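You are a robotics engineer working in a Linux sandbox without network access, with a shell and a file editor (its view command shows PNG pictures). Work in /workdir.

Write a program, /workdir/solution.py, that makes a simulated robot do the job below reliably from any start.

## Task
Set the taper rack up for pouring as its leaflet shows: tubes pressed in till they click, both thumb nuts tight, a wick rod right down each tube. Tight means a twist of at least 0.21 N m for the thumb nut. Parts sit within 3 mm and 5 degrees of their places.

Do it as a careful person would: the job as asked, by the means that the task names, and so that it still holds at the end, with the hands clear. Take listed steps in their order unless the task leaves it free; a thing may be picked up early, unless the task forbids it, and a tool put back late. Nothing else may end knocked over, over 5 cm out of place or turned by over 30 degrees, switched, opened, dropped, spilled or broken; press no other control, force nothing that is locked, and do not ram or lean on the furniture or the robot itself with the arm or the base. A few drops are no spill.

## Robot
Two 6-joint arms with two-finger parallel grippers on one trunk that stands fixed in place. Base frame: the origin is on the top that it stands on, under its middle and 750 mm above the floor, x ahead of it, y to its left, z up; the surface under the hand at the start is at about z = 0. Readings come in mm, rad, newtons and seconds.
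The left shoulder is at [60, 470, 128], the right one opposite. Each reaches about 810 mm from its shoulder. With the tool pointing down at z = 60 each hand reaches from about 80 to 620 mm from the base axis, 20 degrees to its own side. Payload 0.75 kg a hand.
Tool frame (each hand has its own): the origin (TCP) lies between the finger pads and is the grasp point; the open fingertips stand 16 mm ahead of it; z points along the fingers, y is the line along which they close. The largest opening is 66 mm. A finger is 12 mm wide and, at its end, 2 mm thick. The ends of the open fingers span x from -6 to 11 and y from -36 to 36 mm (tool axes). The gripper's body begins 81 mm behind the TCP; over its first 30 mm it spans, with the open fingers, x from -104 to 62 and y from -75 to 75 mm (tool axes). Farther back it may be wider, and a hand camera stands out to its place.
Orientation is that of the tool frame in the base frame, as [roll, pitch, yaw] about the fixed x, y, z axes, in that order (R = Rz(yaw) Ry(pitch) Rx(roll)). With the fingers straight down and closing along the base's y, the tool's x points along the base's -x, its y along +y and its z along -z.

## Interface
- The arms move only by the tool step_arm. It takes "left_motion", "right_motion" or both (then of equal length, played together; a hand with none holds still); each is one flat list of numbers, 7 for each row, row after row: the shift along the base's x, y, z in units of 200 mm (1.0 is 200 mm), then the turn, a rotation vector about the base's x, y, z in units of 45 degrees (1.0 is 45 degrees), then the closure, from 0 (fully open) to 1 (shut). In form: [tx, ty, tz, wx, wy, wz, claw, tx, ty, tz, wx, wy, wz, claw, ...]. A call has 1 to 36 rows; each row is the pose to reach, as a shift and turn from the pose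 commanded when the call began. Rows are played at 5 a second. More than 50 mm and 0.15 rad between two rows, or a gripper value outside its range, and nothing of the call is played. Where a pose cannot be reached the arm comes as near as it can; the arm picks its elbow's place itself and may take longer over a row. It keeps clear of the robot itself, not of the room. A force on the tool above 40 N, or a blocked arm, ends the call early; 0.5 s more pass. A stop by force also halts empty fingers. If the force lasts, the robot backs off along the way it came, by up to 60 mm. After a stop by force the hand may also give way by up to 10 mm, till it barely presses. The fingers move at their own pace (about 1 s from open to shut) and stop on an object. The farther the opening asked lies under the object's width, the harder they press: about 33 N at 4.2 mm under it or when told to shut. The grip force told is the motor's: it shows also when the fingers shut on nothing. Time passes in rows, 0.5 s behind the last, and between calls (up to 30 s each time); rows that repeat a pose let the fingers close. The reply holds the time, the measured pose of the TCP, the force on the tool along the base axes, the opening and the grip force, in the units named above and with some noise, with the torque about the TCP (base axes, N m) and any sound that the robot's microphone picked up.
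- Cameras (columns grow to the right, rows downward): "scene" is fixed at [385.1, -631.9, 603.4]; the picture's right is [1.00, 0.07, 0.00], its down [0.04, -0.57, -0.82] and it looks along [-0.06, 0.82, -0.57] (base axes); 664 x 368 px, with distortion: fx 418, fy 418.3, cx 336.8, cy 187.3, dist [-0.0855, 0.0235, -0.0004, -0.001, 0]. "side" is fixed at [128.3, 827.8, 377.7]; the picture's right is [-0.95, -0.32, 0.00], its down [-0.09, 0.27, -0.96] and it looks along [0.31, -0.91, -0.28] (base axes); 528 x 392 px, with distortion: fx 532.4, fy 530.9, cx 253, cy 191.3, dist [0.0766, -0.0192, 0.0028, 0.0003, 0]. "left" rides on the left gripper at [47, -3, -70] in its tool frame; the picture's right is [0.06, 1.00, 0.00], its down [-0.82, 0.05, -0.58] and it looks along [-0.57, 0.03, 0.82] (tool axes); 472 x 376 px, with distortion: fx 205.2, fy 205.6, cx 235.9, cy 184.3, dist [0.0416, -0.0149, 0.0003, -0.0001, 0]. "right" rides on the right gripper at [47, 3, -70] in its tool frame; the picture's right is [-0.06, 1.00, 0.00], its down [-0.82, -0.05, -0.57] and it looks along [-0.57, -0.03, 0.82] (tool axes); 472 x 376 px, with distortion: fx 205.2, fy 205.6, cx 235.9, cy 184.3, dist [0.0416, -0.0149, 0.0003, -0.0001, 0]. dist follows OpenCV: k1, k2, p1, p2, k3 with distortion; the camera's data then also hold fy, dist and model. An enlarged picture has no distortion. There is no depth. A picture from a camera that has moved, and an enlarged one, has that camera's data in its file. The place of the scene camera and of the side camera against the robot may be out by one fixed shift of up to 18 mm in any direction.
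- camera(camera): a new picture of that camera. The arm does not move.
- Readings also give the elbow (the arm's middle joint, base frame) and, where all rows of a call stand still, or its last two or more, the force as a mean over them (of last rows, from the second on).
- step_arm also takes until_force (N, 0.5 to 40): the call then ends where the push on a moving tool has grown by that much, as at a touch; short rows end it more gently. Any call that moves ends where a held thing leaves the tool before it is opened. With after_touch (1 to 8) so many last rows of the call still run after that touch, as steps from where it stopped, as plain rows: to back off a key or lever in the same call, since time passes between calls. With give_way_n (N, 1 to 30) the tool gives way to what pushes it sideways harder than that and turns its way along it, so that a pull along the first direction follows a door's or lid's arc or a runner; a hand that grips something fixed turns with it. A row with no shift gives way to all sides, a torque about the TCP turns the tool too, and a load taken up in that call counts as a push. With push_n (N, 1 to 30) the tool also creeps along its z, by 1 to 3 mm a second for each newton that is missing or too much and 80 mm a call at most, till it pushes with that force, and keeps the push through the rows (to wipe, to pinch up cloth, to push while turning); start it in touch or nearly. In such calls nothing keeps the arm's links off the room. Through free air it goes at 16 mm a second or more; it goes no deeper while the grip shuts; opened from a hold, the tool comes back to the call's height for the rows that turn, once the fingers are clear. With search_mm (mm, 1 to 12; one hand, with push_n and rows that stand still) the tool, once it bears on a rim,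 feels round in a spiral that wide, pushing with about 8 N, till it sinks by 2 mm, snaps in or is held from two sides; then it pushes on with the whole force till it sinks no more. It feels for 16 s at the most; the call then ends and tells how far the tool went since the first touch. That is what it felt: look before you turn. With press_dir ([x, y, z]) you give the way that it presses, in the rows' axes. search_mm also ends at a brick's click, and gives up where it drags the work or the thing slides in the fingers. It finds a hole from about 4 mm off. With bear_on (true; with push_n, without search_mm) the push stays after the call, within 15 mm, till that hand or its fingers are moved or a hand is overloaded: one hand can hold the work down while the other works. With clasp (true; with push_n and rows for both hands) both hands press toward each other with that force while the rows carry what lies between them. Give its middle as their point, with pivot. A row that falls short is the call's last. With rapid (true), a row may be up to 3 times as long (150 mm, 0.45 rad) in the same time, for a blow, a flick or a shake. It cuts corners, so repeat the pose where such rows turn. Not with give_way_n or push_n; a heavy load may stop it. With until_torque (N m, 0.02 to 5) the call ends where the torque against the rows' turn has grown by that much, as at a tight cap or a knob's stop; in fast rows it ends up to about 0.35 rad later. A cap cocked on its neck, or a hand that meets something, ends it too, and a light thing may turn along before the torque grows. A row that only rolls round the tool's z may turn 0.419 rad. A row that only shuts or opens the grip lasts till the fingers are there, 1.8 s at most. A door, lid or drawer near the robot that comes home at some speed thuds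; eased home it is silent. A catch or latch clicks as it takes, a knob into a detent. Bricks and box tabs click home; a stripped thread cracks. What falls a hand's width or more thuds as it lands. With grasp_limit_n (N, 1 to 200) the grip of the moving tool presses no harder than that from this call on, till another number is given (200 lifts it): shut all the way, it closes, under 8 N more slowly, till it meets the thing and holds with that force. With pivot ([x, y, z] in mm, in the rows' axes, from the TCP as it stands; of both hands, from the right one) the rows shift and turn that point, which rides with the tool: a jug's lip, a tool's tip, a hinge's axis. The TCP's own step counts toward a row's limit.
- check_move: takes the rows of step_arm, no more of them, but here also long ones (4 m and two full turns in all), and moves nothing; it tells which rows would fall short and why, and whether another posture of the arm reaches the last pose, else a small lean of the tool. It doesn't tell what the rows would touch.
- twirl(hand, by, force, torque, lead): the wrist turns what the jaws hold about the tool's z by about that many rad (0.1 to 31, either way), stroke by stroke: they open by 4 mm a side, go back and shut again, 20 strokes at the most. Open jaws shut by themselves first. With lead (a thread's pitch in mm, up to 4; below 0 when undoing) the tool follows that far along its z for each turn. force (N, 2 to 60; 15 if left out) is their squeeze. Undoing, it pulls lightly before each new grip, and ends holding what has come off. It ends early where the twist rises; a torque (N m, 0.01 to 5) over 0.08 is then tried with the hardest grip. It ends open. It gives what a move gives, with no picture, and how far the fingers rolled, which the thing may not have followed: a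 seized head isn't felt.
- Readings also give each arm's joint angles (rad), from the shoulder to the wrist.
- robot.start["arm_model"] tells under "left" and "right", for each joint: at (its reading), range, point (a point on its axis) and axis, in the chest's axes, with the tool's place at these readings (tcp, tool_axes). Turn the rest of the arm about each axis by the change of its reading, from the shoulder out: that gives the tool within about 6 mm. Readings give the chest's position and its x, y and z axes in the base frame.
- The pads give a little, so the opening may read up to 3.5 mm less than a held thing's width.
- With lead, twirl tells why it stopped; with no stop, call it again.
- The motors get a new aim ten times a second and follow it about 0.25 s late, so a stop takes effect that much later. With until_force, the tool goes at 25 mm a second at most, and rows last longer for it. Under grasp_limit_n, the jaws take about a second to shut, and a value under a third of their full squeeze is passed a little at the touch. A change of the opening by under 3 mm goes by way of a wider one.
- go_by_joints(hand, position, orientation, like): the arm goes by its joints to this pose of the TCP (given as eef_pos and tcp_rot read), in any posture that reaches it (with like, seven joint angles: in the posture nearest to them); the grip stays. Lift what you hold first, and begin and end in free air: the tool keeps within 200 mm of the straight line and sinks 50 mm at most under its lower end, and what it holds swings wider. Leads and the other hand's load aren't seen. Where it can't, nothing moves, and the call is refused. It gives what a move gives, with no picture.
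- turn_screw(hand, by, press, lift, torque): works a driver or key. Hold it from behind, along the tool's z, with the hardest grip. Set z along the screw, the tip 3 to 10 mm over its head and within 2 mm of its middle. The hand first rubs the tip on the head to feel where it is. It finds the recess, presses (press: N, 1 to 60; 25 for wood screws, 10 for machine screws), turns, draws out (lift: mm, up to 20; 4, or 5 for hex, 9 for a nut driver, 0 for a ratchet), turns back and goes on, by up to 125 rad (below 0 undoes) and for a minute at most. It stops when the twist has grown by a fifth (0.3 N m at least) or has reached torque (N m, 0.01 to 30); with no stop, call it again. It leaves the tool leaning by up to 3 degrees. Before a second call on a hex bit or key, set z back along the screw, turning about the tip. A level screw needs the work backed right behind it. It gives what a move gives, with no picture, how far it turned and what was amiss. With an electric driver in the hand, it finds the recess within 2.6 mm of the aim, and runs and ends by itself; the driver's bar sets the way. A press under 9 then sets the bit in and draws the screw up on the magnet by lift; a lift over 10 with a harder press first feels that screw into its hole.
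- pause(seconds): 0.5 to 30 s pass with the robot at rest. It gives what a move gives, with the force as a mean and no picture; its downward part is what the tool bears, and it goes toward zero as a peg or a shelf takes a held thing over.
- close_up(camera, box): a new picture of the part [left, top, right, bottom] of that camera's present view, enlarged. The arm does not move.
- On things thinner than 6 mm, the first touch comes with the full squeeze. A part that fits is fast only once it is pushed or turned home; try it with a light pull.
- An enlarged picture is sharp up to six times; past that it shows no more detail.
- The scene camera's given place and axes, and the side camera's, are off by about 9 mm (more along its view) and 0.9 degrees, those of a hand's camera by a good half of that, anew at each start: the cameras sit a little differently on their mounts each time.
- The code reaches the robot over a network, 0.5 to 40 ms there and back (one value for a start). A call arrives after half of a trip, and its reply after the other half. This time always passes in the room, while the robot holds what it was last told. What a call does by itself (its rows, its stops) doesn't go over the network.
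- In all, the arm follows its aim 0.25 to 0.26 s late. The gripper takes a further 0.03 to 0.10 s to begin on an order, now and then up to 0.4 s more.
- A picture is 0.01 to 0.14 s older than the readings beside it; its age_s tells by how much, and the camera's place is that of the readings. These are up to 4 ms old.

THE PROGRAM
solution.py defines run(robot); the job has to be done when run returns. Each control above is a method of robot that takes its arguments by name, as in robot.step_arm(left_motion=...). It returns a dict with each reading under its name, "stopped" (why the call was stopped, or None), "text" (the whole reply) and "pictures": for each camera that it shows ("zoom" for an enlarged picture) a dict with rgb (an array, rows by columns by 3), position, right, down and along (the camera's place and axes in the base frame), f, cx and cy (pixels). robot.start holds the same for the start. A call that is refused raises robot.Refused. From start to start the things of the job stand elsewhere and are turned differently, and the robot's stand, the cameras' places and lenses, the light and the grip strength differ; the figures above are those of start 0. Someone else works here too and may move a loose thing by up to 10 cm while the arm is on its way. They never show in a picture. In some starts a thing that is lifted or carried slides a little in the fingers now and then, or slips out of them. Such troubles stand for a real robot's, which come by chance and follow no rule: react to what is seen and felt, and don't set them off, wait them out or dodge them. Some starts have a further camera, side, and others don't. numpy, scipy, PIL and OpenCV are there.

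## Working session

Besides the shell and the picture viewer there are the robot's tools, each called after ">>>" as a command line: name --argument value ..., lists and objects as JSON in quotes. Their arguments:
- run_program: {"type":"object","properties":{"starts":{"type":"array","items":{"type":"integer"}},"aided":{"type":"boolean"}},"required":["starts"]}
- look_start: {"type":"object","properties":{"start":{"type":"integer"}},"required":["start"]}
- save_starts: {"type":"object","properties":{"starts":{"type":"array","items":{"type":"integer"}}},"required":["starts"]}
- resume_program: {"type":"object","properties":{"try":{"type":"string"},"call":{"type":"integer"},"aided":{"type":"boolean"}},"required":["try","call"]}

Start 0 reads:
clock: 0.0
left_eef_pos: [385.0, 336.3, 271.4]
left_tcp_rot: [3.135, -0.012, -3.141]
left_ft_force: [-0.2, -1.0, -0.6]
left_moment: [0.01, 0.01, 0.02]
left_finger_gap: 66.0
left_gripper_force: 0.0
left_joint angles: [0.391, -0.007, 0.0, 1.435, -0.002, 1.728, 0.389]
left_elbow: [113.4, 450.7, 429.7]
right_eef_pos: [287.5, -30.5, 238.2]
right_tcp_rot: [-3.126, -0.007, -3.136]
right_ft_force: [-0.1, 0.3, 0.1]
right_moment: [-0.01, 0.01, 0.02]
right_finger_gap: 65.8
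right_gripper_force: 0.0
right_joint angles: [1.093, 0.569, 0.0, 0.7, 0.0, 1.89, 1.087]
right_elbow: [156.0, -282.3, 347.7]
chest position: [-0.2, -0.0, 127.9]
chest axes: [[1.0, 0.0004, 0.0], [-0.0004, 1.0, 0.0], [0.0, 0.0, 1.0]]
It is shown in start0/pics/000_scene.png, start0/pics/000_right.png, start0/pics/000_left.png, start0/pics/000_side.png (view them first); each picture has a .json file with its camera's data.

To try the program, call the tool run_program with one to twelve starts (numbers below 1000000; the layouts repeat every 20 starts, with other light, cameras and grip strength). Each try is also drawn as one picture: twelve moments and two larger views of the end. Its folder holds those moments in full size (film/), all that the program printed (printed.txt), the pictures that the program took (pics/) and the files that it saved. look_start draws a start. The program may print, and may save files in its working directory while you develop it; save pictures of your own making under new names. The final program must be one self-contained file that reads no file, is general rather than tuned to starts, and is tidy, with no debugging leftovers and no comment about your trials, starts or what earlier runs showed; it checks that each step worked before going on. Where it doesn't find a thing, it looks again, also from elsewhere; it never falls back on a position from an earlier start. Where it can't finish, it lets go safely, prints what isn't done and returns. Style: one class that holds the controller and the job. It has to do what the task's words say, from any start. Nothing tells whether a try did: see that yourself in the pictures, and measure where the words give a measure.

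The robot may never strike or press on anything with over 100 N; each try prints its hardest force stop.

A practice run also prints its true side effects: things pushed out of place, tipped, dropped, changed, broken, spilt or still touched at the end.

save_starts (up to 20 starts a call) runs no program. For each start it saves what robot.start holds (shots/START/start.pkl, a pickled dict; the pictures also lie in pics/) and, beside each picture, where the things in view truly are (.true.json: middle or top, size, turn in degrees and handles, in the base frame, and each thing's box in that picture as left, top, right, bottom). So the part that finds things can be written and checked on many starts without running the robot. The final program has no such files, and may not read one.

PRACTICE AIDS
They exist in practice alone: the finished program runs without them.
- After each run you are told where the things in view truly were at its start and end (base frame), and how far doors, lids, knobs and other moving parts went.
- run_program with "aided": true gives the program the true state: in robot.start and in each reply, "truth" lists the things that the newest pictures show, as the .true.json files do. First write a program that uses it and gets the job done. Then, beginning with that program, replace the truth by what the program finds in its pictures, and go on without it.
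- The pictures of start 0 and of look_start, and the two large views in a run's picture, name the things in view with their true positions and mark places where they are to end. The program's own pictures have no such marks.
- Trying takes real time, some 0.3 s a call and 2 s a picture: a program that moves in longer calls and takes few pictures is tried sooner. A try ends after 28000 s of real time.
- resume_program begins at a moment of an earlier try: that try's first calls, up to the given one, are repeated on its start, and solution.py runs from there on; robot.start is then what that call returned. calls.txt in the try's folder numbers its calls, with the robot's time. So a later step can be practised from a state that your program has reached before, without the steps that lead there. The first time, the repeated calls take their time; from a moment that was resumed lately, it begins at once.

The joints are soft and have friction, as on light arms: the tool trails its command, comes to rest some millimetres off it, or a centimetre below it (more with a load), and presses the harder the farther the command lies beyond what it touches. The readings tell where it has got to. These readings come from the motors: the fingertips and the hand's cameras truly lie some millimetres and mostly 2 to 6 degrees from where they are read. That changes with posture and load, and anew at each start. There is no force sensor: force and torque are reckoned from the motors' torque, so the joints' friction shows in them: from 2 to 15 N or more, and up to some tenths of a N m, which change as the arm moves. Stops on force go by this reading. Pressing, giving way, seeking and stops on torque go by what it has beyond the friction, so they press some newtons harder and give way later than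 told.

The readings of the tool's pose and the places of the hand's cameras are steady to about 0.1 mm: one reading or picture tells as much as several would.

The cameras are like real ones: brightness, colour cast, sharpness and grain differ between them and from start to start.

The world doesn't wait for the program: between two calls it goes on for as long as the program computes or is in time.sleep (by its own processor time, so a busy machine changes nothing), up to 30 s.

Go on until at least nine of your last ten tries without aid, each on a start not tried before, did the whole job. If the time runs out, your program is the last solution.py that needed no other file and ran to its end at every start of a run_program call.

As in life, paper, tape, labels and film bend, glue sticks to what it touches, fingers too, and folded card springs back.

```bash
cd /workdir; ls -laR . | head -50; for f in start0/pics/*.json; do echo $f; cat $f; echo; done; nproc; free -g; python3 -c "import cv2, numpy, scipy; print(cv2.__version__, numpy.__version__, scipy.__version__)"
```

```text
.:
total 16
drwxr-xr-x  4 agent agent 4096 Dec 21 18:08 .
drwxr-xr-x 22 root  root  4096 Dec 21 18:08 ..
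drwxr-xr-x  2 agent agent 4096 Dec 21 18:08 pics
drwxr-xr-x  3 agent agent 4096 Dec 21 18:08 start0

./pics:
total 8
drwxr-xr-x 2 agent agent 4096 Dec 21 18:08 .
drwxr-xr-x 4 agent agent 4096 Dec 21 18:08 ..

./start0:
total 12
drwxr-xr-x 3 agent agent 4096 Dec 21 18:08 .
drwxr-xr-x 4 agent agent 4096 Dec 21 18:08 ..
drwxr-xr-x 2 agent agent 4096 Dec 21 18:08 pics

./start0/pics:
total 1076
drwxr-xr-x 2 agent agent   4096 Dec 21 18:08 .
drwxr-xr-x 3 agent agent   4096 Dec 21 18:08 ..
-rw-r--r-- 1 agent agent    274 Jan  1  1970 000_left.json
-rw-r--r-- 1 agent agent 222297 Jan  1  1970 000_left.png
-rw-r--r-- 1 agent agent    276 Jan  1  1970 000_right.json
-rw-r--r-- 1 agent agent 208670 Jan  1  1970 000_right.png
-rw-r--r-- 1 agent agent    274 Jan  1  1970 000_scene.json
-rw-r--r-- 1 agent agent 339812 Jan  1  1970 000_scene.png
-rw-r--r-- 1 agent agent    274 Jan  1  1970 000_side.json
-rw-r--r-- 1 agent agent 301496 Jan  1  1970 000_side.png
start0/pics/000_left.json
{"position": [338.1, 333.0, 341.8], "right": [-0.0581, 0.9983, 0.0068], "down": [0.8234, 0.0442, 0.5657], "along": [0.5644, 0.0385, -0.8246], "f": 205.2, "cx": 235.9, "cy": 184.3, "fy": 205.6, "dist": [0.0416, -0.0149, 0.0003, -0.0001, 0], "model": "radial", "age_s": 0.028}
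start0/pics/000_right.json
{"position": [240.4, -26.8, 308.6], "right": [0.0548, 0.9983, -0.0159], "down": [0.8208, -0.0359, 0.5702], "along": [0.5687, -0.0443, -0.8214], "f": 205.2, "cx": 235.9, "cy": 184.3, "fy": 205.6, "dist": [0.0416, -0.0149, 0.0003, -0.0001, 0], "model": "radial", "age_s": 0.047}
start0/pics/000_scene.json
{"position": [385.1, -631.9, 603.4], "right": [0.9977, 0.0675, 0.0], "down": [0.0384, -0.5686, -0.8217], "along": [-0.0554, 0.8199, -0.5699], "f": 418.0, "cx": 336.8, "cy": 187.3, "fy": 418.3, "dist": [-0.0855, 0.0235, -0.0004, -0.001, 0], "model": "radial", "age_s": 0.018}
start0/pics/000_side.json
{"position": [128.3, 827.8, 377.7], "right": [-0.9469, -0.3215, 0.0], "down": [-0.0907, 0.2671, -0.9594], "along": [0.3085, -0.9084, -0.2821], "f": 532.4, "cx": 253.0, "cy": 191.3, "fy": 530.9, "dist": [0.0766, -0.0192, 0.0028, 0.0003, 0], "model": "radial", "age_s": 0.039}
2
               total        used        free      shared  buff/cache   available
Mem:               3           0           3           0           0           3
Swap:              0           0           0
4.12.0 2.3.5 1.16.1
```

View /workdir/start0/pics/000_scene.png

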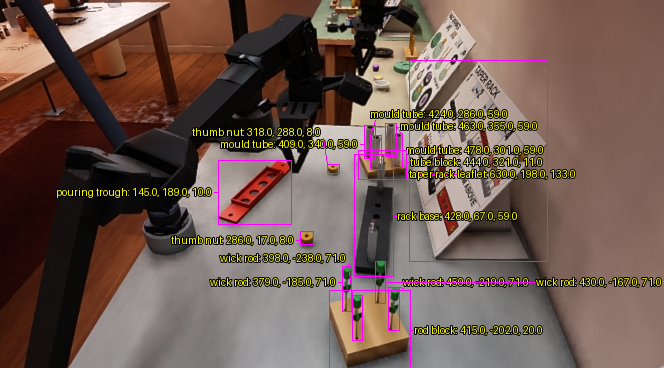

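View /workdir/start0/pics/000_right.png

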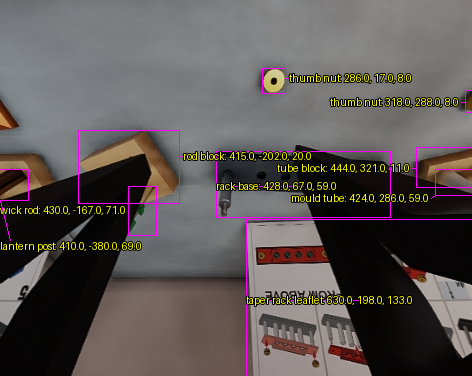

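View /workdir/start0/pics/000_left.png

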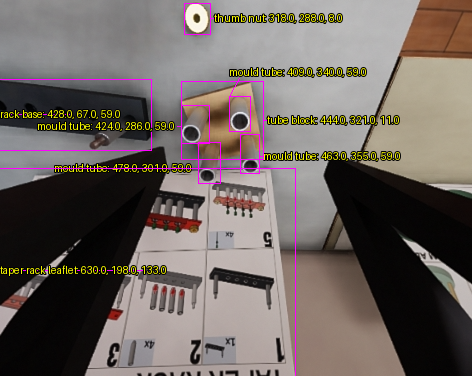

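View /workdir/start0/pics/000_side.png

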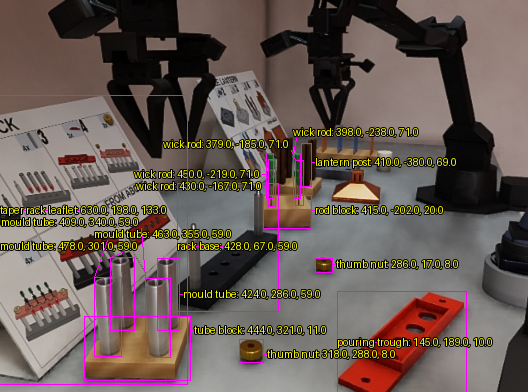

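>>> save_starts --starts '[0,1,2,3,4,5,6,7,8,9,10,11,12,13,14,15,16,17,18,19]'

```text
shots/0: start.pkl, pics/000_scene.true.json, pics/000_right.true.json, pics/000_left.true.json, pics/000_side.true.json
shots/1: start.pkl, pics/000_scene.true.json, pics/000_right.true.json, pics/000_left.true.json, pics/000_side.true.json
shots/2: start.pkl, pics/000_scene.true.json, pics/000_right.true.json, pics/000_left.true.json, pics/000_side.true.json
shots/3: start.pkl, pics/000_scene.true.json, pics/000_right.true.json, pics/000_left.true.json, pics/000_side.true.json
shots/4: start.pkl, pics/000_scene.true.json, pics/000_right.true.json, pics/000_left.true.json, pics/000_side.true.json
shots/5: start.pkl, pics/000_scene.true.json, pics/000_right.true.json, pics/000_left.true.json, pics/000_side.true.json
shots/6: start.pkl, pics/000_scene.true.json, pics/000_right.true.json, pics/000_left.true.json, pics/000_side.true.json
shots/7: start.pkl, pics/000_scene.true.json, pics/000_right.true.json, pics/000_left.true.json, pics/000_side.true.json
shots/8: start.pkl, pics/000_scene.true.json, pics/000_right.true.json, pics/000_left.true.json, pics/000_side.true.json
shots/9: start.pkl, pics/000_scene.true.json, pics/000_right.true.json, pics/000_left.true.json, pics/000_side.true.json
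shots/10: start.pkl, pics/000_scene.true.json, pics/000_right.true.json, pics/000_left.true.json, pics/000_side.true.json
shots/11: start.pkl, pics/000_scene.true.json, pics/000_right.true.json, pics/000_left.true.json, pics/000_side.true.json
shots/12: start.pkl, pics/000_scene.true.json, pics/000_right.true.json, pics/000_left.true.json, pics/000_side.true.json
shots/13: start.pkl, pics/000_scene.true.json, pics/000_right.true.json, pics/000_left.true.json, pics/000_side.true.json
shots/14: start.pkl, pics/000_scene.true.json, pics/000_right.true.json, pics/000_left.true.json, pics/000_side.true.json
shots/15: start.pkl, pics/000_scene.true.json, pics/000_right.true.json, pics/000_left.true.json, pics/000_side.true.json
shots/16: start.pkl, pics/000_scene.true.json, pics/000_right.true.json, pics/000_left.true.json, pics/000_side.true.json
shots/17: start.pkl, pics/000_scene.true.json, pics/000_right.true.json, pics/000_left.true.json, pics/000_side.true.json
shots/18: start.pkl, pics/000_scene.true.json, pics/000_right.true.json, pics/000_left.true.json, pics/000_side.true.json
shots/19: start.pkl, pics/000_scene.true.json, pics/000_right.true.json, pics/000_left.true.json, pics/000_side.true.json
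```

```bash
cd /workdir; ls shots/0 shots/0/pics; cat shots/0/pics/000_scene.true.json; echo; python3 -c "
import pickle
s=pickle.load(open('shots/0/start.pkl','rb'))
for k,v in s.items():
    if k=='pictures':
        for c,p in v.items(): print(c,{kk:(vv.shape if kk=='rgb' else vv) for kk,vv in p.items()})
    else: print(k,repr(v))
"
```

```text
shots/0:
pics
start.pkl

shots/0/pics:
000_left.json
000_left.png
000_left.true.json
000_right.json
000_right.png
000_right.true.json
000_scene.json
000_scene.png
000_scene.true.json
000_side.json
000_side.png
000_side.true.json
{"time_s": 0.0, "things": [{"name": "rack base", "centre": [428.0, 67.0, 59.0], "size": [270.0, 60.0, 118.0], "yaw": -95.0, "tilt": 0, "foot_top_z": [0.0, 118.0], "box": [354, 154, 393, 276]}, {"name": "wick rod", "centre": [450.0, -219.0, 71.0], "size": [15.0, 15.0, 126.0], "yaw": 111.0, "tilt": 1, "foot_top_z": [8.0, 134.0], "box": [388, 287, 399, 330]}, {"name": "wick rod", "centre": [430.0, -167.0, 71.0], "size": [15.0, 15.0, 126.0], "yaw": 111.0, "tilt": 1, "foot_top_z": [8.0, 134.0], "box": [375, 261, 385, 303]}, {"name": "wick rod", "centre": [379.0, -185.0, 71.0], "size": [15.0, 15.0, 126.0], "yaw": 111.0, "tilt": 1, "foot_top_z": [8.0, 134.0], "box": [342, 266, 351, 311]}, {"name": "wick rod", "centre": [398.0, -238.0, 71.0], "size": [15.0, 15.0, 126.0], "yaw": 111.0, "tilt": 1, "foot_top_z": [8.0, 134.0], "box": [352, 295, 362, 340]}, {"name": "pouring trough", "centre": [145.0, 189.0, 10.0], "size": [260.0, 50.0, 20.0], "yaw": 70.0, "tilt": 0, "foot_top_z": [0.0, 20.0], "box": [218, 160, 291, 224]}, {"name": "mould tube", "centre": [478.0, 301.0, 59.0], "size": [22.0, 21.0, 96.0], "yaw": 106.0, "tilt": 0, "foot_top_z": [11.0, 107.0], "box": [391, 133, 402, 167]}, {"name": "mould tube", "centre":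 [463.0, 355.0, 59.0], "size": [22.0, 21.0, 96.0], "yaw": 106.0, "tilt": 0, "foot_top_z": [11.0, 107.0], "box": [385, 123, 396, 156]}, {"name": "mould tube", "centre": [409.0, 340.0, 59.0], "size": [22.0, 21.0, 96.0], "yaw": 106.0, "tilt": 0, "foot_top_z": [11.0, 107.0], "box": [364, 125, 375, 158]}, {"name": "mould tube", "centre": [424.0, 286.0, 59.0], "size": [22.0, 21.0, 96.0], "yaw": 106.0, "tilt": 0, "foot_top_z": [11.0, 107.0], "box": [370, 135, 381, 169]}, {"name": "thumb nut", "centre": [318.0, 288.0, 8.0], "size": [28.0, 28.0, 16.0], "yaw": 50.0, "tilt": 0, "foot_top_z": [0.0, 16.0], "box": [327, 164, 339, 173]}, {"name": "thumb nut", "centre": [286.0, 17.0, 8.0], "size": [28.0, 28.0, 16.0], "yaw": 78.0, "tilt": 0, "foot_top_z": [0.0, 16.0], "box": [300, 231, 313, 244]}, {"name": "tube block", "centre": [444.0, 321.0, 11.0], "size": [100.0, 100.0, 22.0], "yaw": -74.0, "tilt": 0, "foot_top_z": [0.0, 22.0], "box": [358, 150, 406, 179]}, {"name": "rod block", "centre": [415.0, -202.0, 20.0], "size": [100.0, 100.0, 40.0], "yaw": -69.0, "tilt": 0, "foot_top_z": [0.0, 40.0], "box": [329, 290, 410, 368]}, {"name": "taper rack leaflet", "centre": [630.0, 198.0, 133.0], "size": [420.0, 193.0, 265.0], "yaw": -87.0, "tilt": 0, "foot_top_z": [0.0, 265.0], "box": [409, 60, 547, 261]}, {"name": "lantern post", "centre": [410.0, -380.0, 69.0], "size": [18.0, 18.0, 119.0], "yaw": -90.0, "tilt": 0, "foot_top_z": [9.0, 128.0]}]}
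stopped None
text 'clock: 0.0\nleft_eef_pos: [385.0, 336.3, 271.4]\nleft_tcp_rot: [3.135, -0.012, -3.141]\nleft_ft_force: [-0.2, -1.0, -0.6]\nleft_moment: [0.01, 0.01, 0.02]\nleft_finger_gap: 66.0\nleft_gripper_force: 0.0\nleft_joint angles: [0.391, -0.007, 0.0, 1.435, -0.002, 1.728, 0.389]\nleft_elbow: [113.4, 450.7, 429.7]\nright_eef_pos: [287.5, -30.5, 238.2]\nright_tcp_rot: [-3.126, -0.007, -3.136]\nright_ft_force: [-0.1, 0.3, 0.1]\nright_moment: [-0.01, 0.01, 0.02]\nright_finger_gap: 65.8\nright_gripper_force: 0.0\nright_joint angles: [1.093, 0.569, 0.0, 0.7, 0.0, 1.89, 1.087]\nright_elbow: [156.0, -282.3, 347.7]\nchest position: [-0.2, -0.0, 127.9]\nchest axes: [[1.0, 0.0004, 0.0], [-0.0004, 1.0, 0.0], [0.0, 0.0, 1.0]]'
clock 0.0
left_eef_pos [385.0, 336.3, 271.4]
left_tcp_rot [3.135, -0.012, -3.141]
left_ft_force [-0.2, -1.0, -0.6]
left_moment [0.01, 0.01, 0.02]
left_finger_gap 66.0
left_gripper_force 0.0
left_joint angles [0.391, -0.007, 0.0, 1.435, -0.002, 1.728, 0.389]
left_elbow [113.4, 450.7, 429.7]
right_eef_pos [287.5, -30.5, 238.2]
right_tcp_rot [-3.126, -0.007, -3.136]
right_ft_force [-0.1, 0.3, 0.1]
right_moment [-0.01, 0.01, 0.02]
right_finger_gap 65.8
right_gripper_force 0.0
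right_joint angles [1.093, 0.569, 0.0, 0.7, 0.0, 1.89, 1.087]
right_elbow [156.0, -282.3, 347.7]
chest position [-0.2, -0.0, 127.9]
chest axes [[1.0, 0.0004, 0.0], [-0.0004, 1.0, 0.0], [0.0, 0.0, 1.0]]
scene {'position': array([ 385.1, -631.9,  603.4]), 'right': array([0.9977, 0.0675, 0.    ]), 'down': array([ 0.0384, -0.5686, -0.8217]), 'along': array([-0.0554,  0.8199, -0.5699]), 'f': 418.0, 'cx': 336.8, 'cy': 187.3, 'fy': 418.3, 'dist': array([-0.0855,  0.0235, -0.0004, -0.001 ,  0.    ]), 'model': 'radial', 'age_s': 0.018, 'rgb': (368, 664, 3)}
right {'position': array([240.4, -26.8, 308.6]), 'right': array([ 0.0548,  0.9983, -0.0159]), 'down': array([ 0.8208, -0.0359,  0.5702]), 'along': array([ 0.5687, -0.0443, -0.8214]), 'f': 205.2, 'cx': 235.9, 'cy': 184.3, 'fy': 205.6, 'dist': array([ 0.0416, -0.0149,  0.0003, -0.0001,  0.    ]), 'model': 'radial', 'age_s': 0.047, 'rgb': (376, 472, 3)}
left {'position': array([338.1, 333. , 341.8]), 'right': array([-0.0581,  0.9983,  0.0068]), 'down': array([0.8234, 0.0442, 0.5657]), 'along': array([ 0.5644,  0.0385, -0.8246]), 'f': 205.2, 'cx': 235.9, 'cy': 184.3, 'fy': 205.6, 'dist': array([ 0.0416, -0.0149,  0.0003, -0.0001,  0.    ]), 'model': 'radial', 'age_s': 0.028, 'rgb': (376, 472, 3)}
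side {'position': array([128.3, 827.8, 377.7]), 'right': array([-0.9469, -0.3215,  0.    ]), 'down': array([-0.0907,  0.2671, -0.9594]), 'along': array([ 0.3085, -0.9084, -0.2821]), 'f': 532.4, 'cx': 253.0, 'cy': 191.3, 'fy': 530.9, 'dist': array([ 0.0766, -0.0192,  0.0028,  0.0003,  0.    ]), 'model': 'radial', 'age_s': 0.039, 'rgb': (392, 528, 3)}
arm_model {'left': {'at': [0.3913, -0.00716, 0.0, 1.43536, -0.0014, 1.72753, 0.38921], 'range': [[-3.05433, 3.05433], [-1.81514, 1.22173], [0.0, 0.0], [0.03491, 3.10669], [-3.05433, 3.05433], [-1.8326, 2.19911], [-3.05433, 3.05433]], 'point': [[60.0, 470.0, -48.0], [60.0, 470.0, 0.0], [60.0, 470.0, 0.0], [113.1, 448.1, 300.5], [296.1, 372.6, 328.9], [387.6, 334.8, 343.1], [386.3, 335.5, 238.4]], 'axis': [[0.0, 0.0, -1.0], [0.3814, 0.9244, 0.0], [0.0, 0.0, 0.0], [0.3814, 0.9244, 0.0], [-0.915, 0.3775, -0.1421], [0.3812, 0.9245, 0.0013], [0.0126, -0.0066, 0.9999]], 'slides': [False, False, False, False, False, False, False], 'tcp': [385.1, 336.2, 143.4], 'tool_axes': [[-0.9999, 0.0011, 0.0118], [0.0011, 1.0, 0.0066], [-0.0118, 0.0066, -0.9999]]}, 'right': {'at': [1.0931, 0.56863, 0.0, 0.70075, -0.00017, 1.88949, 1.08664], 'range': [[-3.05433, 3.05433], [-1.81514, 1.22173], [0.0, 0.0], [0.03491, 3.10669], [-3.05433, 3.05433], [-1.8326, 2.19911], [-3.05433, 3.05433]], 'point': [[60.0, -470.0, -48.0], [60.0, -470.0, 0.0], [60.0, -470.0, 0.0], [157.3, -282.0, 220.8], [245.1, -112.4, 280.1], [289.0, -27.6, 309.8], [288.2, -29.2, 205.1]], 'axis': [[0.0, 0.0, 1.0], [-0.8881, 0.4597, 0.0], [0.0, 0.0, 0.0], [-0.8881, 0.4597, 0.0], [0.439, 0.848, 0.2969], [-0.8881, 0.4597, -0.0002], [-0.0078, -0.0155, -0.9999]], 'slides': [False, False, False, False, False, False, False], 'tcp': [287.5, -30.6, 110.1], 'tool_axes': [[-1.0, -0.0056, 0.0071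], [-0.0057, 0.9999, -0.0154], [-0.007, -0.0154, -0.9999]]}}
```

```bash
cd /workdir; cat > summ.py <<'E'
import pickle,json,glob,numpy as np
for s in range(20):
    st=pickle.load(open(f'shots/{s}/start.pkl','rb'))
    th={}
    for f in glob.glob(f'shots/{s}/pics/*.true.json'):
        for t in json.load(open(f))['things']:
            th[(t['name'],tuple(t['centre']))]=t
    print('==',s,list(st['pictures']),'L',st['left_eef_pos'],'R',st['right_eef_pos'],'chest',st['chest position'], 'scene',st['pictures']['scene']['position'], st['pictures']['scene']['rgb'].shape, st['pictures']['left']['rgb'].shape, round(st['pictures']['left']['f']))
    for k in sorted(th):
        t=th[k]
        if t['name'] in('wick rod','mould tube'): continue
        print('   ',t['name'],t['centre'],t['size'],t['yaw'])
    print('    rods',sum(k[0]=='wick rod' for k in th),'tubes',sum(k[0]=='mould tube' for k in th), {tuple(t['size']) for k,t in th.items() if k[0] in ('wick rod','mould tube')})
E
python3 summ.py
```

```text
== 0 ['scene', 'right', 'left', 'side'] L [385.0, 336.3, 271.4] R [287.5, -30.5, 238.2] chest [-0.2, -0.0, 127.9] scene [ 385.1 -631.9  603.4] (368, 664, 3) (376, 472, 3) 205
    lantern post [410.0, -380.0, 69.0] [18.0, 18.0, 119.0] -90.0
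    pouring trough [145.0, 189.0, 10.0] [260.0, 50.0, 20.0] 70.0
    rack base [428.0, 67.0, 59.0] [270.0, 60.0, 118.0] -95.0
    rod block [415.0, -202.0, 20.0] [100.0, 100.0, 40.0] -69.0
    taper rack leaflet [630.0, 198.0, 133.0] [420.0, 193.0, 265.0] -87.0
    thumb nut [286.0, 17.0, 8.0] [28.0, 28.0, 16.0] 78.0
    thumb nut [318.0, 288.0, 8.0] [28.0, 28.0, 16.0] 50.0
    tube block [444.0, 321.0, 11.0] [100.0, 100.0, 22.0] -74.0
    rods 4 tubes 4 {(15.0, 15.0, 126.0), (22.0, 21.0, 96.0)}
== 1 ['scene', 'right', 'left', 'side'] L [319.4, 270.5, 274.1] R [289.1, -8.2, 238.0] chest [-0.0, 0.0, 128.0] scene [ 546.7 -393.3  789.6] (368, 664, 3) (376, 472, 3) 205
    lantern post [410.0, -380.0, 69.0] [18.0, 18.0, 119.0] -90.0
    pouring trough [169.0, 44.0, 10.0] [260.0, 50.0, 20.0] -119.0
    rack base [418.0, 41.0, 59.0] [270.0, 60.0, 118.0] -58.0
    rod block [366.0, -200.0, 20.0] [100.0, 100.0, 40.0] -52.0
    taper rack leaflet [640.0, 67.0, 133.0] [420.0, 193.0, 265.0] -91.0
    thumb nut [204.0, -134.0, 8.0] [28.0, 28.0, 16.0] -142.0
    tube block [297.0, 323.0, 11.0] [100.0, 100.0, 22.0] -109.0
    rods 4 tubes 4 {(15.0, 15.0, 126.0), (22.0, 21.0, 96.0)}
== 2 ['scene', 'right', 'left', 'side'] L [308.7, 281.5, 311.8] R [345.4, -72.8, 238.0] chest [0.0, -0.2, 127.9] scene [-450.  -983.4 1000.7] (368, 664, 3) (376, 472, 3) 205
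    lantern post [410.0, -380.0, 69.0] [18.0, 18.0, 119.0] -90.0
    pouring trough [159.0, 161.0, 10.0] [260.0, 50.0, 20.0] 112.0
    rack base [360.0, 52.0, 59.0] [270.0, 60.0, 118.0] -77.0
    rod block [449.0, -193.0, 20.0] [100.0, 100.0, 40.0] -90.0
    taper rack leaflet [631.0, 34.0, 133.0] [420.0, 193.0, 265.0] -86.0
    thumb nut [227.0, -1.0, 8.0] [28.0, 28.0, 16.0] -90.0
    thumb nut [265.0, 188.0, 8.0] [28.0, 28.0, 16.0] -164.0
    tube block [435.0, 331.0, 11.0] [100.0, 100.0, 22.0] -85.0
    rods 4 tubes 4 {(15.0, 15.0, 126.0), (22.0, 21.0, 96.0)}
== 3 ['scene', 'right', 'left', 'side'] L [364.9, 326.5, 296.6] R [342.5, -84.1, 238.1] chest [0.2, -0.0, 128.0] scene [ -90.8 -520.2 1048. ] (368, 664, 3) (376, 472, 3) 205
    lantern post [410.0, -380.0, 69.0] [18.0, 18.0, 119.0] -90.0
    pouring trough [194.0, 89.0, 10.0] [260.0, 50.0, 20.0] -123.0
    rack base [391.0, 61.0, 59.0] [270.0, 60.0, 118.0] 92.0
    rod block [413.0, -177.0, 20.0] [100.0, 100.0, 40.0] -123.0
    taper rack leaflet [637.0, 57.0, 133.0] [420.0, 193.0, 265.0] -92.0
    thumb nut [189.0, -72.0, 8.0] [28.0, 28.0, 16.0] 116.0
    thumb nut [228.0, 299.0, 8.0] [28.0, 28.0, 16.0] -120.0
    tube block [448.0, 307.0, 11.0] [100.0, 100.0, 22.0] -88.0
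    rods 4 tubes 4 {(15.0, 15.0, 126.0), (22.0, 21.0, 96.0)}
== 4 ['scene', 'right', 'left', 'side'] L [405.6, 326.0, 239.7] R [287.3, -27.4, 238.1] chest [0.0, 0.0, 127.9] scene [-242.8 -484.2 1038.2] (368, 664, 3) (376, 472, 3) 205
    lantern post [410.0, -380.0, 69.0] [18.0, 18.0, 119.0] -90.0
    pouring trough [186.0, 133.0, 10.0] [260.0, 50.0, 20.0] -160.0
    rack base [395.0, 77.0, 59.0] [270.0, 60.0, 118.0] -99.0
    rod block [424.0, -157.0, 20.0] [100.0, 100.0, 40.0] -86.0
    taper rack leaflet [612.0, -32.0, 133.0] [420.0, 193.0, 265.0] -92.0
    thumb nut [176.0, 245.0, 8.0] [28.0, 28.0, 16.0] 85.0
    thumb nut [269.0, -126.0, 8.0] [28.0, 28.0, 16.0] -3.0
    tube block [401.0, 294.0, 11.0] [100.0, 100.0, 22.0] -82.0
    rods 4 tubes 4 {(15.0, 15.0, 126.0), (22.0, 21.0, 96.0)}
== 5 ['scene', 'right', 'left', 'side'] L [306.1, 323.4, 347.1] R [395.3, -470.4, 203.6] chest [-0.0, 0.1, 128.0] scene [ -76.7 -556.6  843.3] (368, 664, 3) (376, 472, 3) 205
    lantern post [360.0, -390.0, 69.0] [18.0, 18.0, 119.0] -90.0
    lantern post [360.0, -330.0, 69.0] [18.0, 18.0, 119.0] -90.0
    lantern post [420.0, -390.0, 69.0] [18.0, 18.0, 119.0] -90.0
    lantern post [420.0, -330.0, 69.0] [18.0, 18.0, 119.0] -90.0
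    pouring trough [207.0, 136.0, 10.0] [260.0, 50.0, 20.0] -99.0
    rack base [316.0, 111.0, 59.0] [270.0, 60.0, 118.0] -94.0
    thumb nut [111.0, 297.0, 8.0] [28.0, 28.0, 16.0] -121.0
    thumb nut [206.0, -141.0, 8.0] [28.0, 28.0, 16.0] 165.0
    rods 4 tubes 4 {(15.0, 15.0, 126.0), (22.0, 21.0, 96.0)}
== 6 ['scene', 'right', 'left', 'side'] L [350.2, 227.6, 239.1] R [287.5, -21.2, 238.1] chest [-0.0, -0.2, 127.7] scene [564.  464.5 828.1] (368, 664, 3) (376, 472, 3) 205
    lantern post [410.0, -380.0, 69.0] [18.0, 18.0, 119.0] -90.0
    pouring trough [295.0, 164.0, 10.0] [260.0, 50.0, 20.0] -84.0
    rack base [416.0, 80.0, 59.0] [270.0, 60.0, 118.0] -78.0
    rod block [458.0, -186.0, 20.0] [100.0, 100.0, 40.0] -84.0
    taper rack leaflet [624.0, 182.0, 133.0] [420.0, 193.0, 265.0] -91.0
    thumb nut [188.0, 216.0, 8.0] [28.0, 28.0, 16.0] -32.0
    thumb nut [349.0, -170.0, 8.0] [28.0, 28.0, 16.0] -128.0
    tube block [439.0, 313.0, 11.0] [100.0, 100.0, 22.0] -114.0
    rods 4 tubes 4 {(15.0, 15.0, 126.0), (22.0, 21.0, 96.0)}
== 7 ['scene', 'right', 'left', 'side'] L [315.8, 274.4, 288.8] R [350.4, -47.4, 237.8] chest [-0.1, 0.1, 127.9] scene [ 471.1 1312.1 1032.9] (368, 664, 3) (376, 472, 3) 205
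    lantern post [410.0, -380.0, 69.0] [18.0, 18.0, 119.0] -90.0
    pouring trough [223.0, 63.0, 10.0] [260.0, 50.0, 20.0] -88.0
    rack base [418.0, 62.0, 59.0] [270.0, 60.0, 118.0] -109.0
    rod block [444.0, -155.0, 20.0] [100.0, 100.0, 40.0] -94.0
    taper rack leaflet [647.0, 87.0, 133.0] [420.0, 193.0, 265.0] -90.0
    thumb nut [138.0, 166.0, 8.0] [28.0, 28.0, 16.0] -159.0
    thumb nut [295.0, -62.0, 8.0] [28.0, 28.0, 16.0] 121.0
    tube block [393.0, 309.0, 11.0] [100.0, 100.0, 22.0] -53.0
    rods 4 tubes 4 {(15.0, 15.0, 126.0), (22.0, 21.0, 96.0)}
== 8 ['scene', 'right', 'left', 'side'] L [405.4, 323.3, 239.5] R [287.8, -26.0, 237.9] chest [-0.0, 0.1, 127.9] scene [ 616.4 -295.3  789. ] (368, 664, 3) (376, 472, 3) 205
    lantern post [410.0, -380.0, 69.0] [18.0, 18.0, 119.0] -90.0
    pouring trough [224.0, 75.0, 10.0] [260.0, 50.0, 20.0] -130.0
    rack base [384.0, 81.0, 59.0] [270.0, 60.0, 118.0] -93.0
    rod block [432.0, -189.0, 20.0] [100.0, 100.0, 40.0] -81.0
    taper rack leaflet [642.0, 25.0, 133.0] [420.0, 193.0, 265.0] -91.0
    thumb nut [214.0, 266.0, 8.0] [28.0, 28.0, 16.0] 80.0
    thumb nut [301.0, -182.0, 8.0] [28.0, 28.0, 16.0] 162.0
    tube block [412.0, 329.0, 11.0] [100.0, 100.0, 22.0] -107.0
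    rods 4 tubes 4 {(15.0, 15.0, 126.0), (22.0, 21.0, 96.0)}
== 9 ['scene', 'right', 'left', 'side'] L [336.9, 323.9, 294.1] R [350.3, -41.1, 237.7] chest [0.2, 0.0, 128.1] scene [-256.1 -302.7  627.4] (368, 664, 3) (376, 472, 3) 205
    lantern post [360.0, -330.0, 69.0] [18.0, 18.0, 119.0] -90.0
    pouring trough [125.0, 207.0, 10.0] [260.0, 50.0, 20.0] 170.0
    rack base [316.0, 46.0, 59.0] [270.0, 60.0, 118.0] 23.0
    rod block [382.0, -128.0, 20.0] [100.0, 100.0, 40.0] -59.0
    taper rack leaflet [581.0, 40.0, 133.0] [420.0, 193.0, 265.0] -93.0
    thumb nut [138.0, 63.0, 8.0] [28.0, 28.0, 16.0] 30.0
    thumb nut [166.0, 325.0, 8.0] [28.0, 28.0, 16.0] 113.0
    tube block [391.0, 370.0, 11.0] [100.0, 100.0, 22.0] -61.0
    rods 4 tubes 4 {(15.0, 15.0, 126.0), (22.0, 21.0, 96.0)}
== 10 ['scene', 'right', 'left', 'side'] L [373.9, 348.4, 240.1] R [288.7, -16.7, 238.1] chest [0.0, -0.1, 128.1] scene [ 124.4 -397.   793.2] (368, 664, 3) (376, 472, 3) 205
    lantern post [410.0, -380.0, 69.0] [18.0, 18.0, 119.0] -90.0
    pouring trough [270.0, 70.0, 10.0] [260.0, 50.0, 20.0] -90.0
    rack base [399.0, 64.0, 59.0] [270.0, 60.0, 118.0] 115.0
    rod block [345.0, -189.0, 20.0] [100.0, 100.0, 40.0] -107.0
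    taper rack leaflet [606.0, 22.0, 133.0] [420.0, 193.0, 265.0] -91.0
    thumb nut [178.0, 57.0, 8.0] [28.0, 28.0, 16.0] 65.0
    thumb nut [209.0, 289.0, 8.0] [28.0, 28.0, 16.0] -18.0
    tube block [328.0, 333.0, 11.0] [100.0, 100.0, 22.0] -120.0
    rods 4 tubes 4 {(15.0, 15.0, 126.0), (22.0, 21.0, 96.0)}
== 11 ['scene', 'right', 'left', 'side'] L [301.2, 389.8, 299.6] R [395.3, -468.8, 203.4] chest [0.1, 0.0, 127.9] scene [ -36.7 -464.9  907.4] (368, 664, 3) (376, 472, 3) 205
    lantern post [410.0, -390.0, 69.0] [18.0, 18.0, 119.0] -90.0
    lantern post [410.0, -330.0, 69.0] [18.0, 18.0, 119.0] -90.0
    lantern post [470.0, -390.0, 69.0] [18.0, 18.0, 119.0] -90.0
    lantern post [470.0, -330.0, 69.0] [18.0, 18.0, 119.0] -90.0
    pouring trough [203.0, 83.0, 10.0] [260.0, 50.0, 20.0] -149.0
    rack base [400.0, 134.0, 59.0] [270.0, 60.0, 118.0] -96.0
    thumb nut [233.0, 269.0, 8.0] [28.0, 28.0, 16.0] 177.0
    thumb nut [286.0, -117.0, 8.0] [28.0, 28.0, 16.0] -29.0
    rods 4 tubes 4 {(15.0, 15.0, 126.0), (22.0, 21.0, 96.0)}
== 12 ['scene', 'right', 'left', 'side'] L [373.7, 297.9, 240.2] R [288.0, -19.1, 238.2] chest [0.1, 0.1, 127.9] scene [ 104.3 -321.8  825.1] (368, 664, 3) (376, 472, 3) 205
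    lantern post [410.0, -380.0, 69.0] [18.0, 18.0, 119.0] -90.0
    pouring trough [274.0, 129.0, 10.0] [260.0, 50.0, 20.0] 94.0
    rack base [421.0, 88.0, 59.0] [270.0, 60.0, 118.0] 122.0
    rod block [438.0, -129.0, 20.0] [100.0, 100.0, 40.0] -102.0
    taper rack leaflet [641.0, 3.0, 133.0] [420.0, 193.0, 265.0] -88.0
    thumb nut [126.0, 146.0, 8.0] [28.0, 28.0, 16.0] -152.0
    thumb nut [181.0, -114.0, 8.0] [28.0, 28.0, 16.0] 81.0
    tube block [383.0, 322.0, 11.0] [100.0, 100.0, 22.0] -102.0
    rods 4 tubes 4 {(15.0, 15.0, 126.0), (22.0, 21.0, 96.0)}
== 13 ['scene', 'right', 'left', 'side'] L [270.7, 228.4, 328.9] R [349.3, -52.7, 237.5] chest [-0.1, 0.1, 128.0] scene [-169.9 -398.6  595.4] (368, 664, 3) (376, 472, 3) 205
    lantern post [360.0, -330.0, 69.0] [18.0, 18.0, 119.0] -90.0
    lantern post [420.0, -330.0, 69.0] [18.0, 18.0, 119.0] -90.0
    pouring trough [120.0, 80.0, 10.0] [260.0, 50.0, 20.0] 77.0
    rack base [345.0, 87.0, 59.0] [270.0, 60.0, 118.0] 0.0
    rod block [287.0, -149.0, 20.0] [100.0, 100.0, 40.0] -121.0
    taper rack leaflet [589.0, 120.0, 133.0] [420.0, 193.0, 265.0] -90.0
    thumb nut [224.0, 344.0, 8.0] [28.0, 28.0, 16.0] 37.0
    thumb nut [252.0, 17.0, 8.0] [28.0, 28.0, 16.0] -74.0
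    rods 4 tubes 4 {(15.0, 15.0, 126.0), (22.0, 21.0, 96.0)}
== 14 ['scene', 'right', 'left', 'side'] L [279.3, 217.9, 293.8] R [345.6, -72.7, 238.0] chest [-0.2, 0.0, 128.1] scene [  23.   690.7 1057.4] (368, 664, 3) (376, 472, 3) 205
    lantern post [410.0, -380.0, 69.0] [18.0, 18.0, 119.0] -90.0
    pouring trough [196.0, 51.0, 10.0] [260.0, 50.0, 20.0] -142.0
    rack base [385.0, 69.0, 59.0] [270.0, 60.0, 118.0] -85.0
    rod block [375.0, -189.0, 20.0] [100.0, 100.0, 40.0] -95.0
    taper rack leaflet [633.0, 90.0, 133.0] [420.0, 193.0, 265.0] -92.0
    thumb nut [248.0, -108.0, 8.0] [28.0, 28.0, 16.0] 11.0
    thumb nut [294.0, 190.0, 8.0] [28.0, 28.0, 16.0] -8.0
    tube block [385.0, 315.0, 11.0] [100.0, 100.0, 22.0] -85.0
    rods 4 tubes 4 {(15.0, 15.0, 126.0), (22.0, 21.0, 96.0)}
== 15 ['scene', 'right', 'left', 'side'] L [323.7, 373.8, 320.7] R [395.8, -470.0, 203.3] chest [-0.0, -0.1, 128.0] scene [-200.6 -692.4 1121.6] (368, 664, 3) (376, 472, 3) 205
    lantern base [380.0, -510.0, 14.0] [116.0, 116.0, 28.0] -90.0
    lantern post [410.0, -340.0, 69.0] [18.0, 18.0, 119.0] -90.0
    lantern post [410.0, -280.0, 69.0] [18.0, 18.0, 119.0] -90.0
    lantern post [470.0, -340.0, 69.0] [18.0, 18.0, 119.0] -90.0
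    pouring trough [152.0, 239.0, 10.0] [260.0, 50.0, 20.0] -93.0
    rack base [403.0, 176.0, 59.0] [270.0, 60.0, 118.0] 105.0
    thumb nut [227.0, 10.0, 8.0] [28.0, 28.0, 16.0] -153.0
    thumb nut [246.0, 422.0, 8.0] [28.0, 28.0, 16.0] 129.0
    rods 4 tubes 4 {(15.0, 15.0, 126.0), (22.0, 21.0, 96.0)}
== 16 ['scene', 'right', 'left', 'side'] L [253.0, 372.6, 342.2] R [395.5, -469.3, 203.4] chest [0.1, -0.0, 128.0] scene [-309.1 -568.5  649.4] (368, 664, 3) (376, 472, 3) 205
    lantern base [380.0, -510.0, 14.0] [116.0, 116.0, 28.0] -90.0
    lantern post [410.0, -340.0, 69.0] [18.0, 18.0, 119.0] -90.0
    lantern post [410.0, -280.0, 69.0] [18.0, 18.0, 119.0] -90.0
    lantern post [470.0, -340.0, 69.0] [18.0, 18.0, 119.0] -90.0
    pouring trough [136.0, 171.0, 10.0] [260.0, 50.0, 20.0] -120.0
    rack base [353.0, 159.0, 59.0] [270.0, 60.0, 118.0] -74.0
    thumb nut [213.0, 386.0, 8.0] [28.0, 28.0, 16.0] -39.0
    thumb nut [313.0, -56.0, 8.0] [28.0, 28.0, 16.0] 13.0
    rods 4 tubes 4 {(15.0, 15.0, 126.0), (22.0, 21.0, 96.0)}
== 17 ['scene', 'right', 'left', 'side'] L [304.6, 287.1, 307.1] R [289.1, -9.6, 240.9] chest [0.0, 0.0, 128.1] scene [ 585.8 -534.2  605.2] (368, 664, 3) (376, 472, 3) 205
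    lantern post [410.0, -380.0, 69.0] [18.0, 18.0, 119.0] -90.0
    pouring trough [269.0, 81.0, 10.0] [260.0, 50.0, 20.0] -88.0
    rack base [393.0, 67.0, 59.0] [270.0, 60.0, 118.0] -109.0
    rod block [388.0, -171.0, 20.0] [100.0, 100.0, 40.0] -78.0
    taper rack leaflet [623.0, -38.0, 133.0] [420.0, 193.0, 265.0] -95.0
    thumb nut [131.0, -63.0, 8.0] [28.0, 28.0, 16.0] -75.0
    thumb nut [152.0, 143.0, 8.0] [28.0, 28.0, 16.0] -48.0
    tube block [300.0, 313.0, 11.0] [100.0, 100.0, 22.0] -116.0
    rods 4 tubes 4 {(15.0, 15.0, 126.0), (22.0, 21.0, 96.0)}
== 18 ['scene', 'right', 'left', 'side'] L [310.6, 362.5, 318.0] R [395.7, -469.7, 203.4] chest [0.0, -0.0, 128.1] scene [ -55.  -416.7  910.4] (368, 664, 3) (376, 472, 3) 205
    lantern post [360.0, -390.0, 69.0] [18.0, 18.0, 119.0] -90.0
    lantern post [360.0, -330.0, 69.0] [18.0, 18.0, 119.0] -90.0
    lantern post [420.0, -390.0, 69.0] [18.0, 18.0, 119.0] -90.0
    lantern post [420.0, -330.0, 69.0] [18.0, 18.0, 119.0] -90.0
    pouring trough [145.0, -23.0, 10.0] [260.0, 50.0, 20.0] 100.0
    rack base [342.0, 112.0, 59.0] [270.0, 60.0, 118.0] -82.0
    thumb nut [204.0, 221.0, 8.0] [28.0, 28.0, 16.0] -168.0
    thumb nut [232.0, 32.0, 8.0] [28.0, 28.0, 16.0] 103.0
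    rods 4 tubes 4 {(15.0, 15.0, 126.0), (22.0, 21.0, 96.0)}
== 19 ['scene', 'right', 'left', 'side'] L [284.1, 211.1, 322.2] R [344.6, -75.1, 238.2] chest [0.0, 0.1, 128.0] scene [ 615.4 -241.5  816.2] (368, 664, 3) (376, 472, 3) 205
    lantern post [410.0, -380.0, 69.0] [18.0, 18.0, 119.0] -90.0
    pouring trough [240.0, 88.0, 10.0] [260.0, 50.0, 20.0] 59.0
    rack base [411.0, 54.0, 59.0] [270.0, 60.0, 118.0] -92.0
    rod block [329.0, -194.0, 20.0] [100.0, 100.0, 40.0] -88.0
    taper rack leaflet [599.0, 37.0, 133.0] [420.0, 193.0, 265.0] -90.0
    thumb nut [94.0, 16.0, 8.0] [28.0, 28.0, 16.0] -119.0
    thumb nut [239.0, 280.0, 8.0] [28.0, 28.0, 16.0] 77.0
    tube block [396.0, 311.0, 11.0] [100.0, 100.0, 22.0] -92.0
    rods 4 tubes 4 {(15.0, 15.0, 126.0), (22.0, 21.0, 96.0)}
```

```bash
cd /workdir; python3 -c "
import pickle,cv2,numpy as np
for part in range(2):
    ims=[]
    for s in range(part*10,part*10+10):
        st=pickle.load(open(f'shots/{s}/start.pkl','rb'))
        im=cv2.resize(st['pictures']['scene']['rgb'],(664,368)).copy()
        cv2.putText(im,str(s),(5,20),0,0.7,(255,255,0),2)
        ims.append(im)
    ims+= [np.zeros_like(ims[0])]*2
    g=np.vstack([np.hstack(ims[i*3:i*3+3]) for i in range(4)])
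    cv2.imwrite(f'pics/scenes{part}.png',g[:,:,::-1])
"
```

```text
(no output)
```

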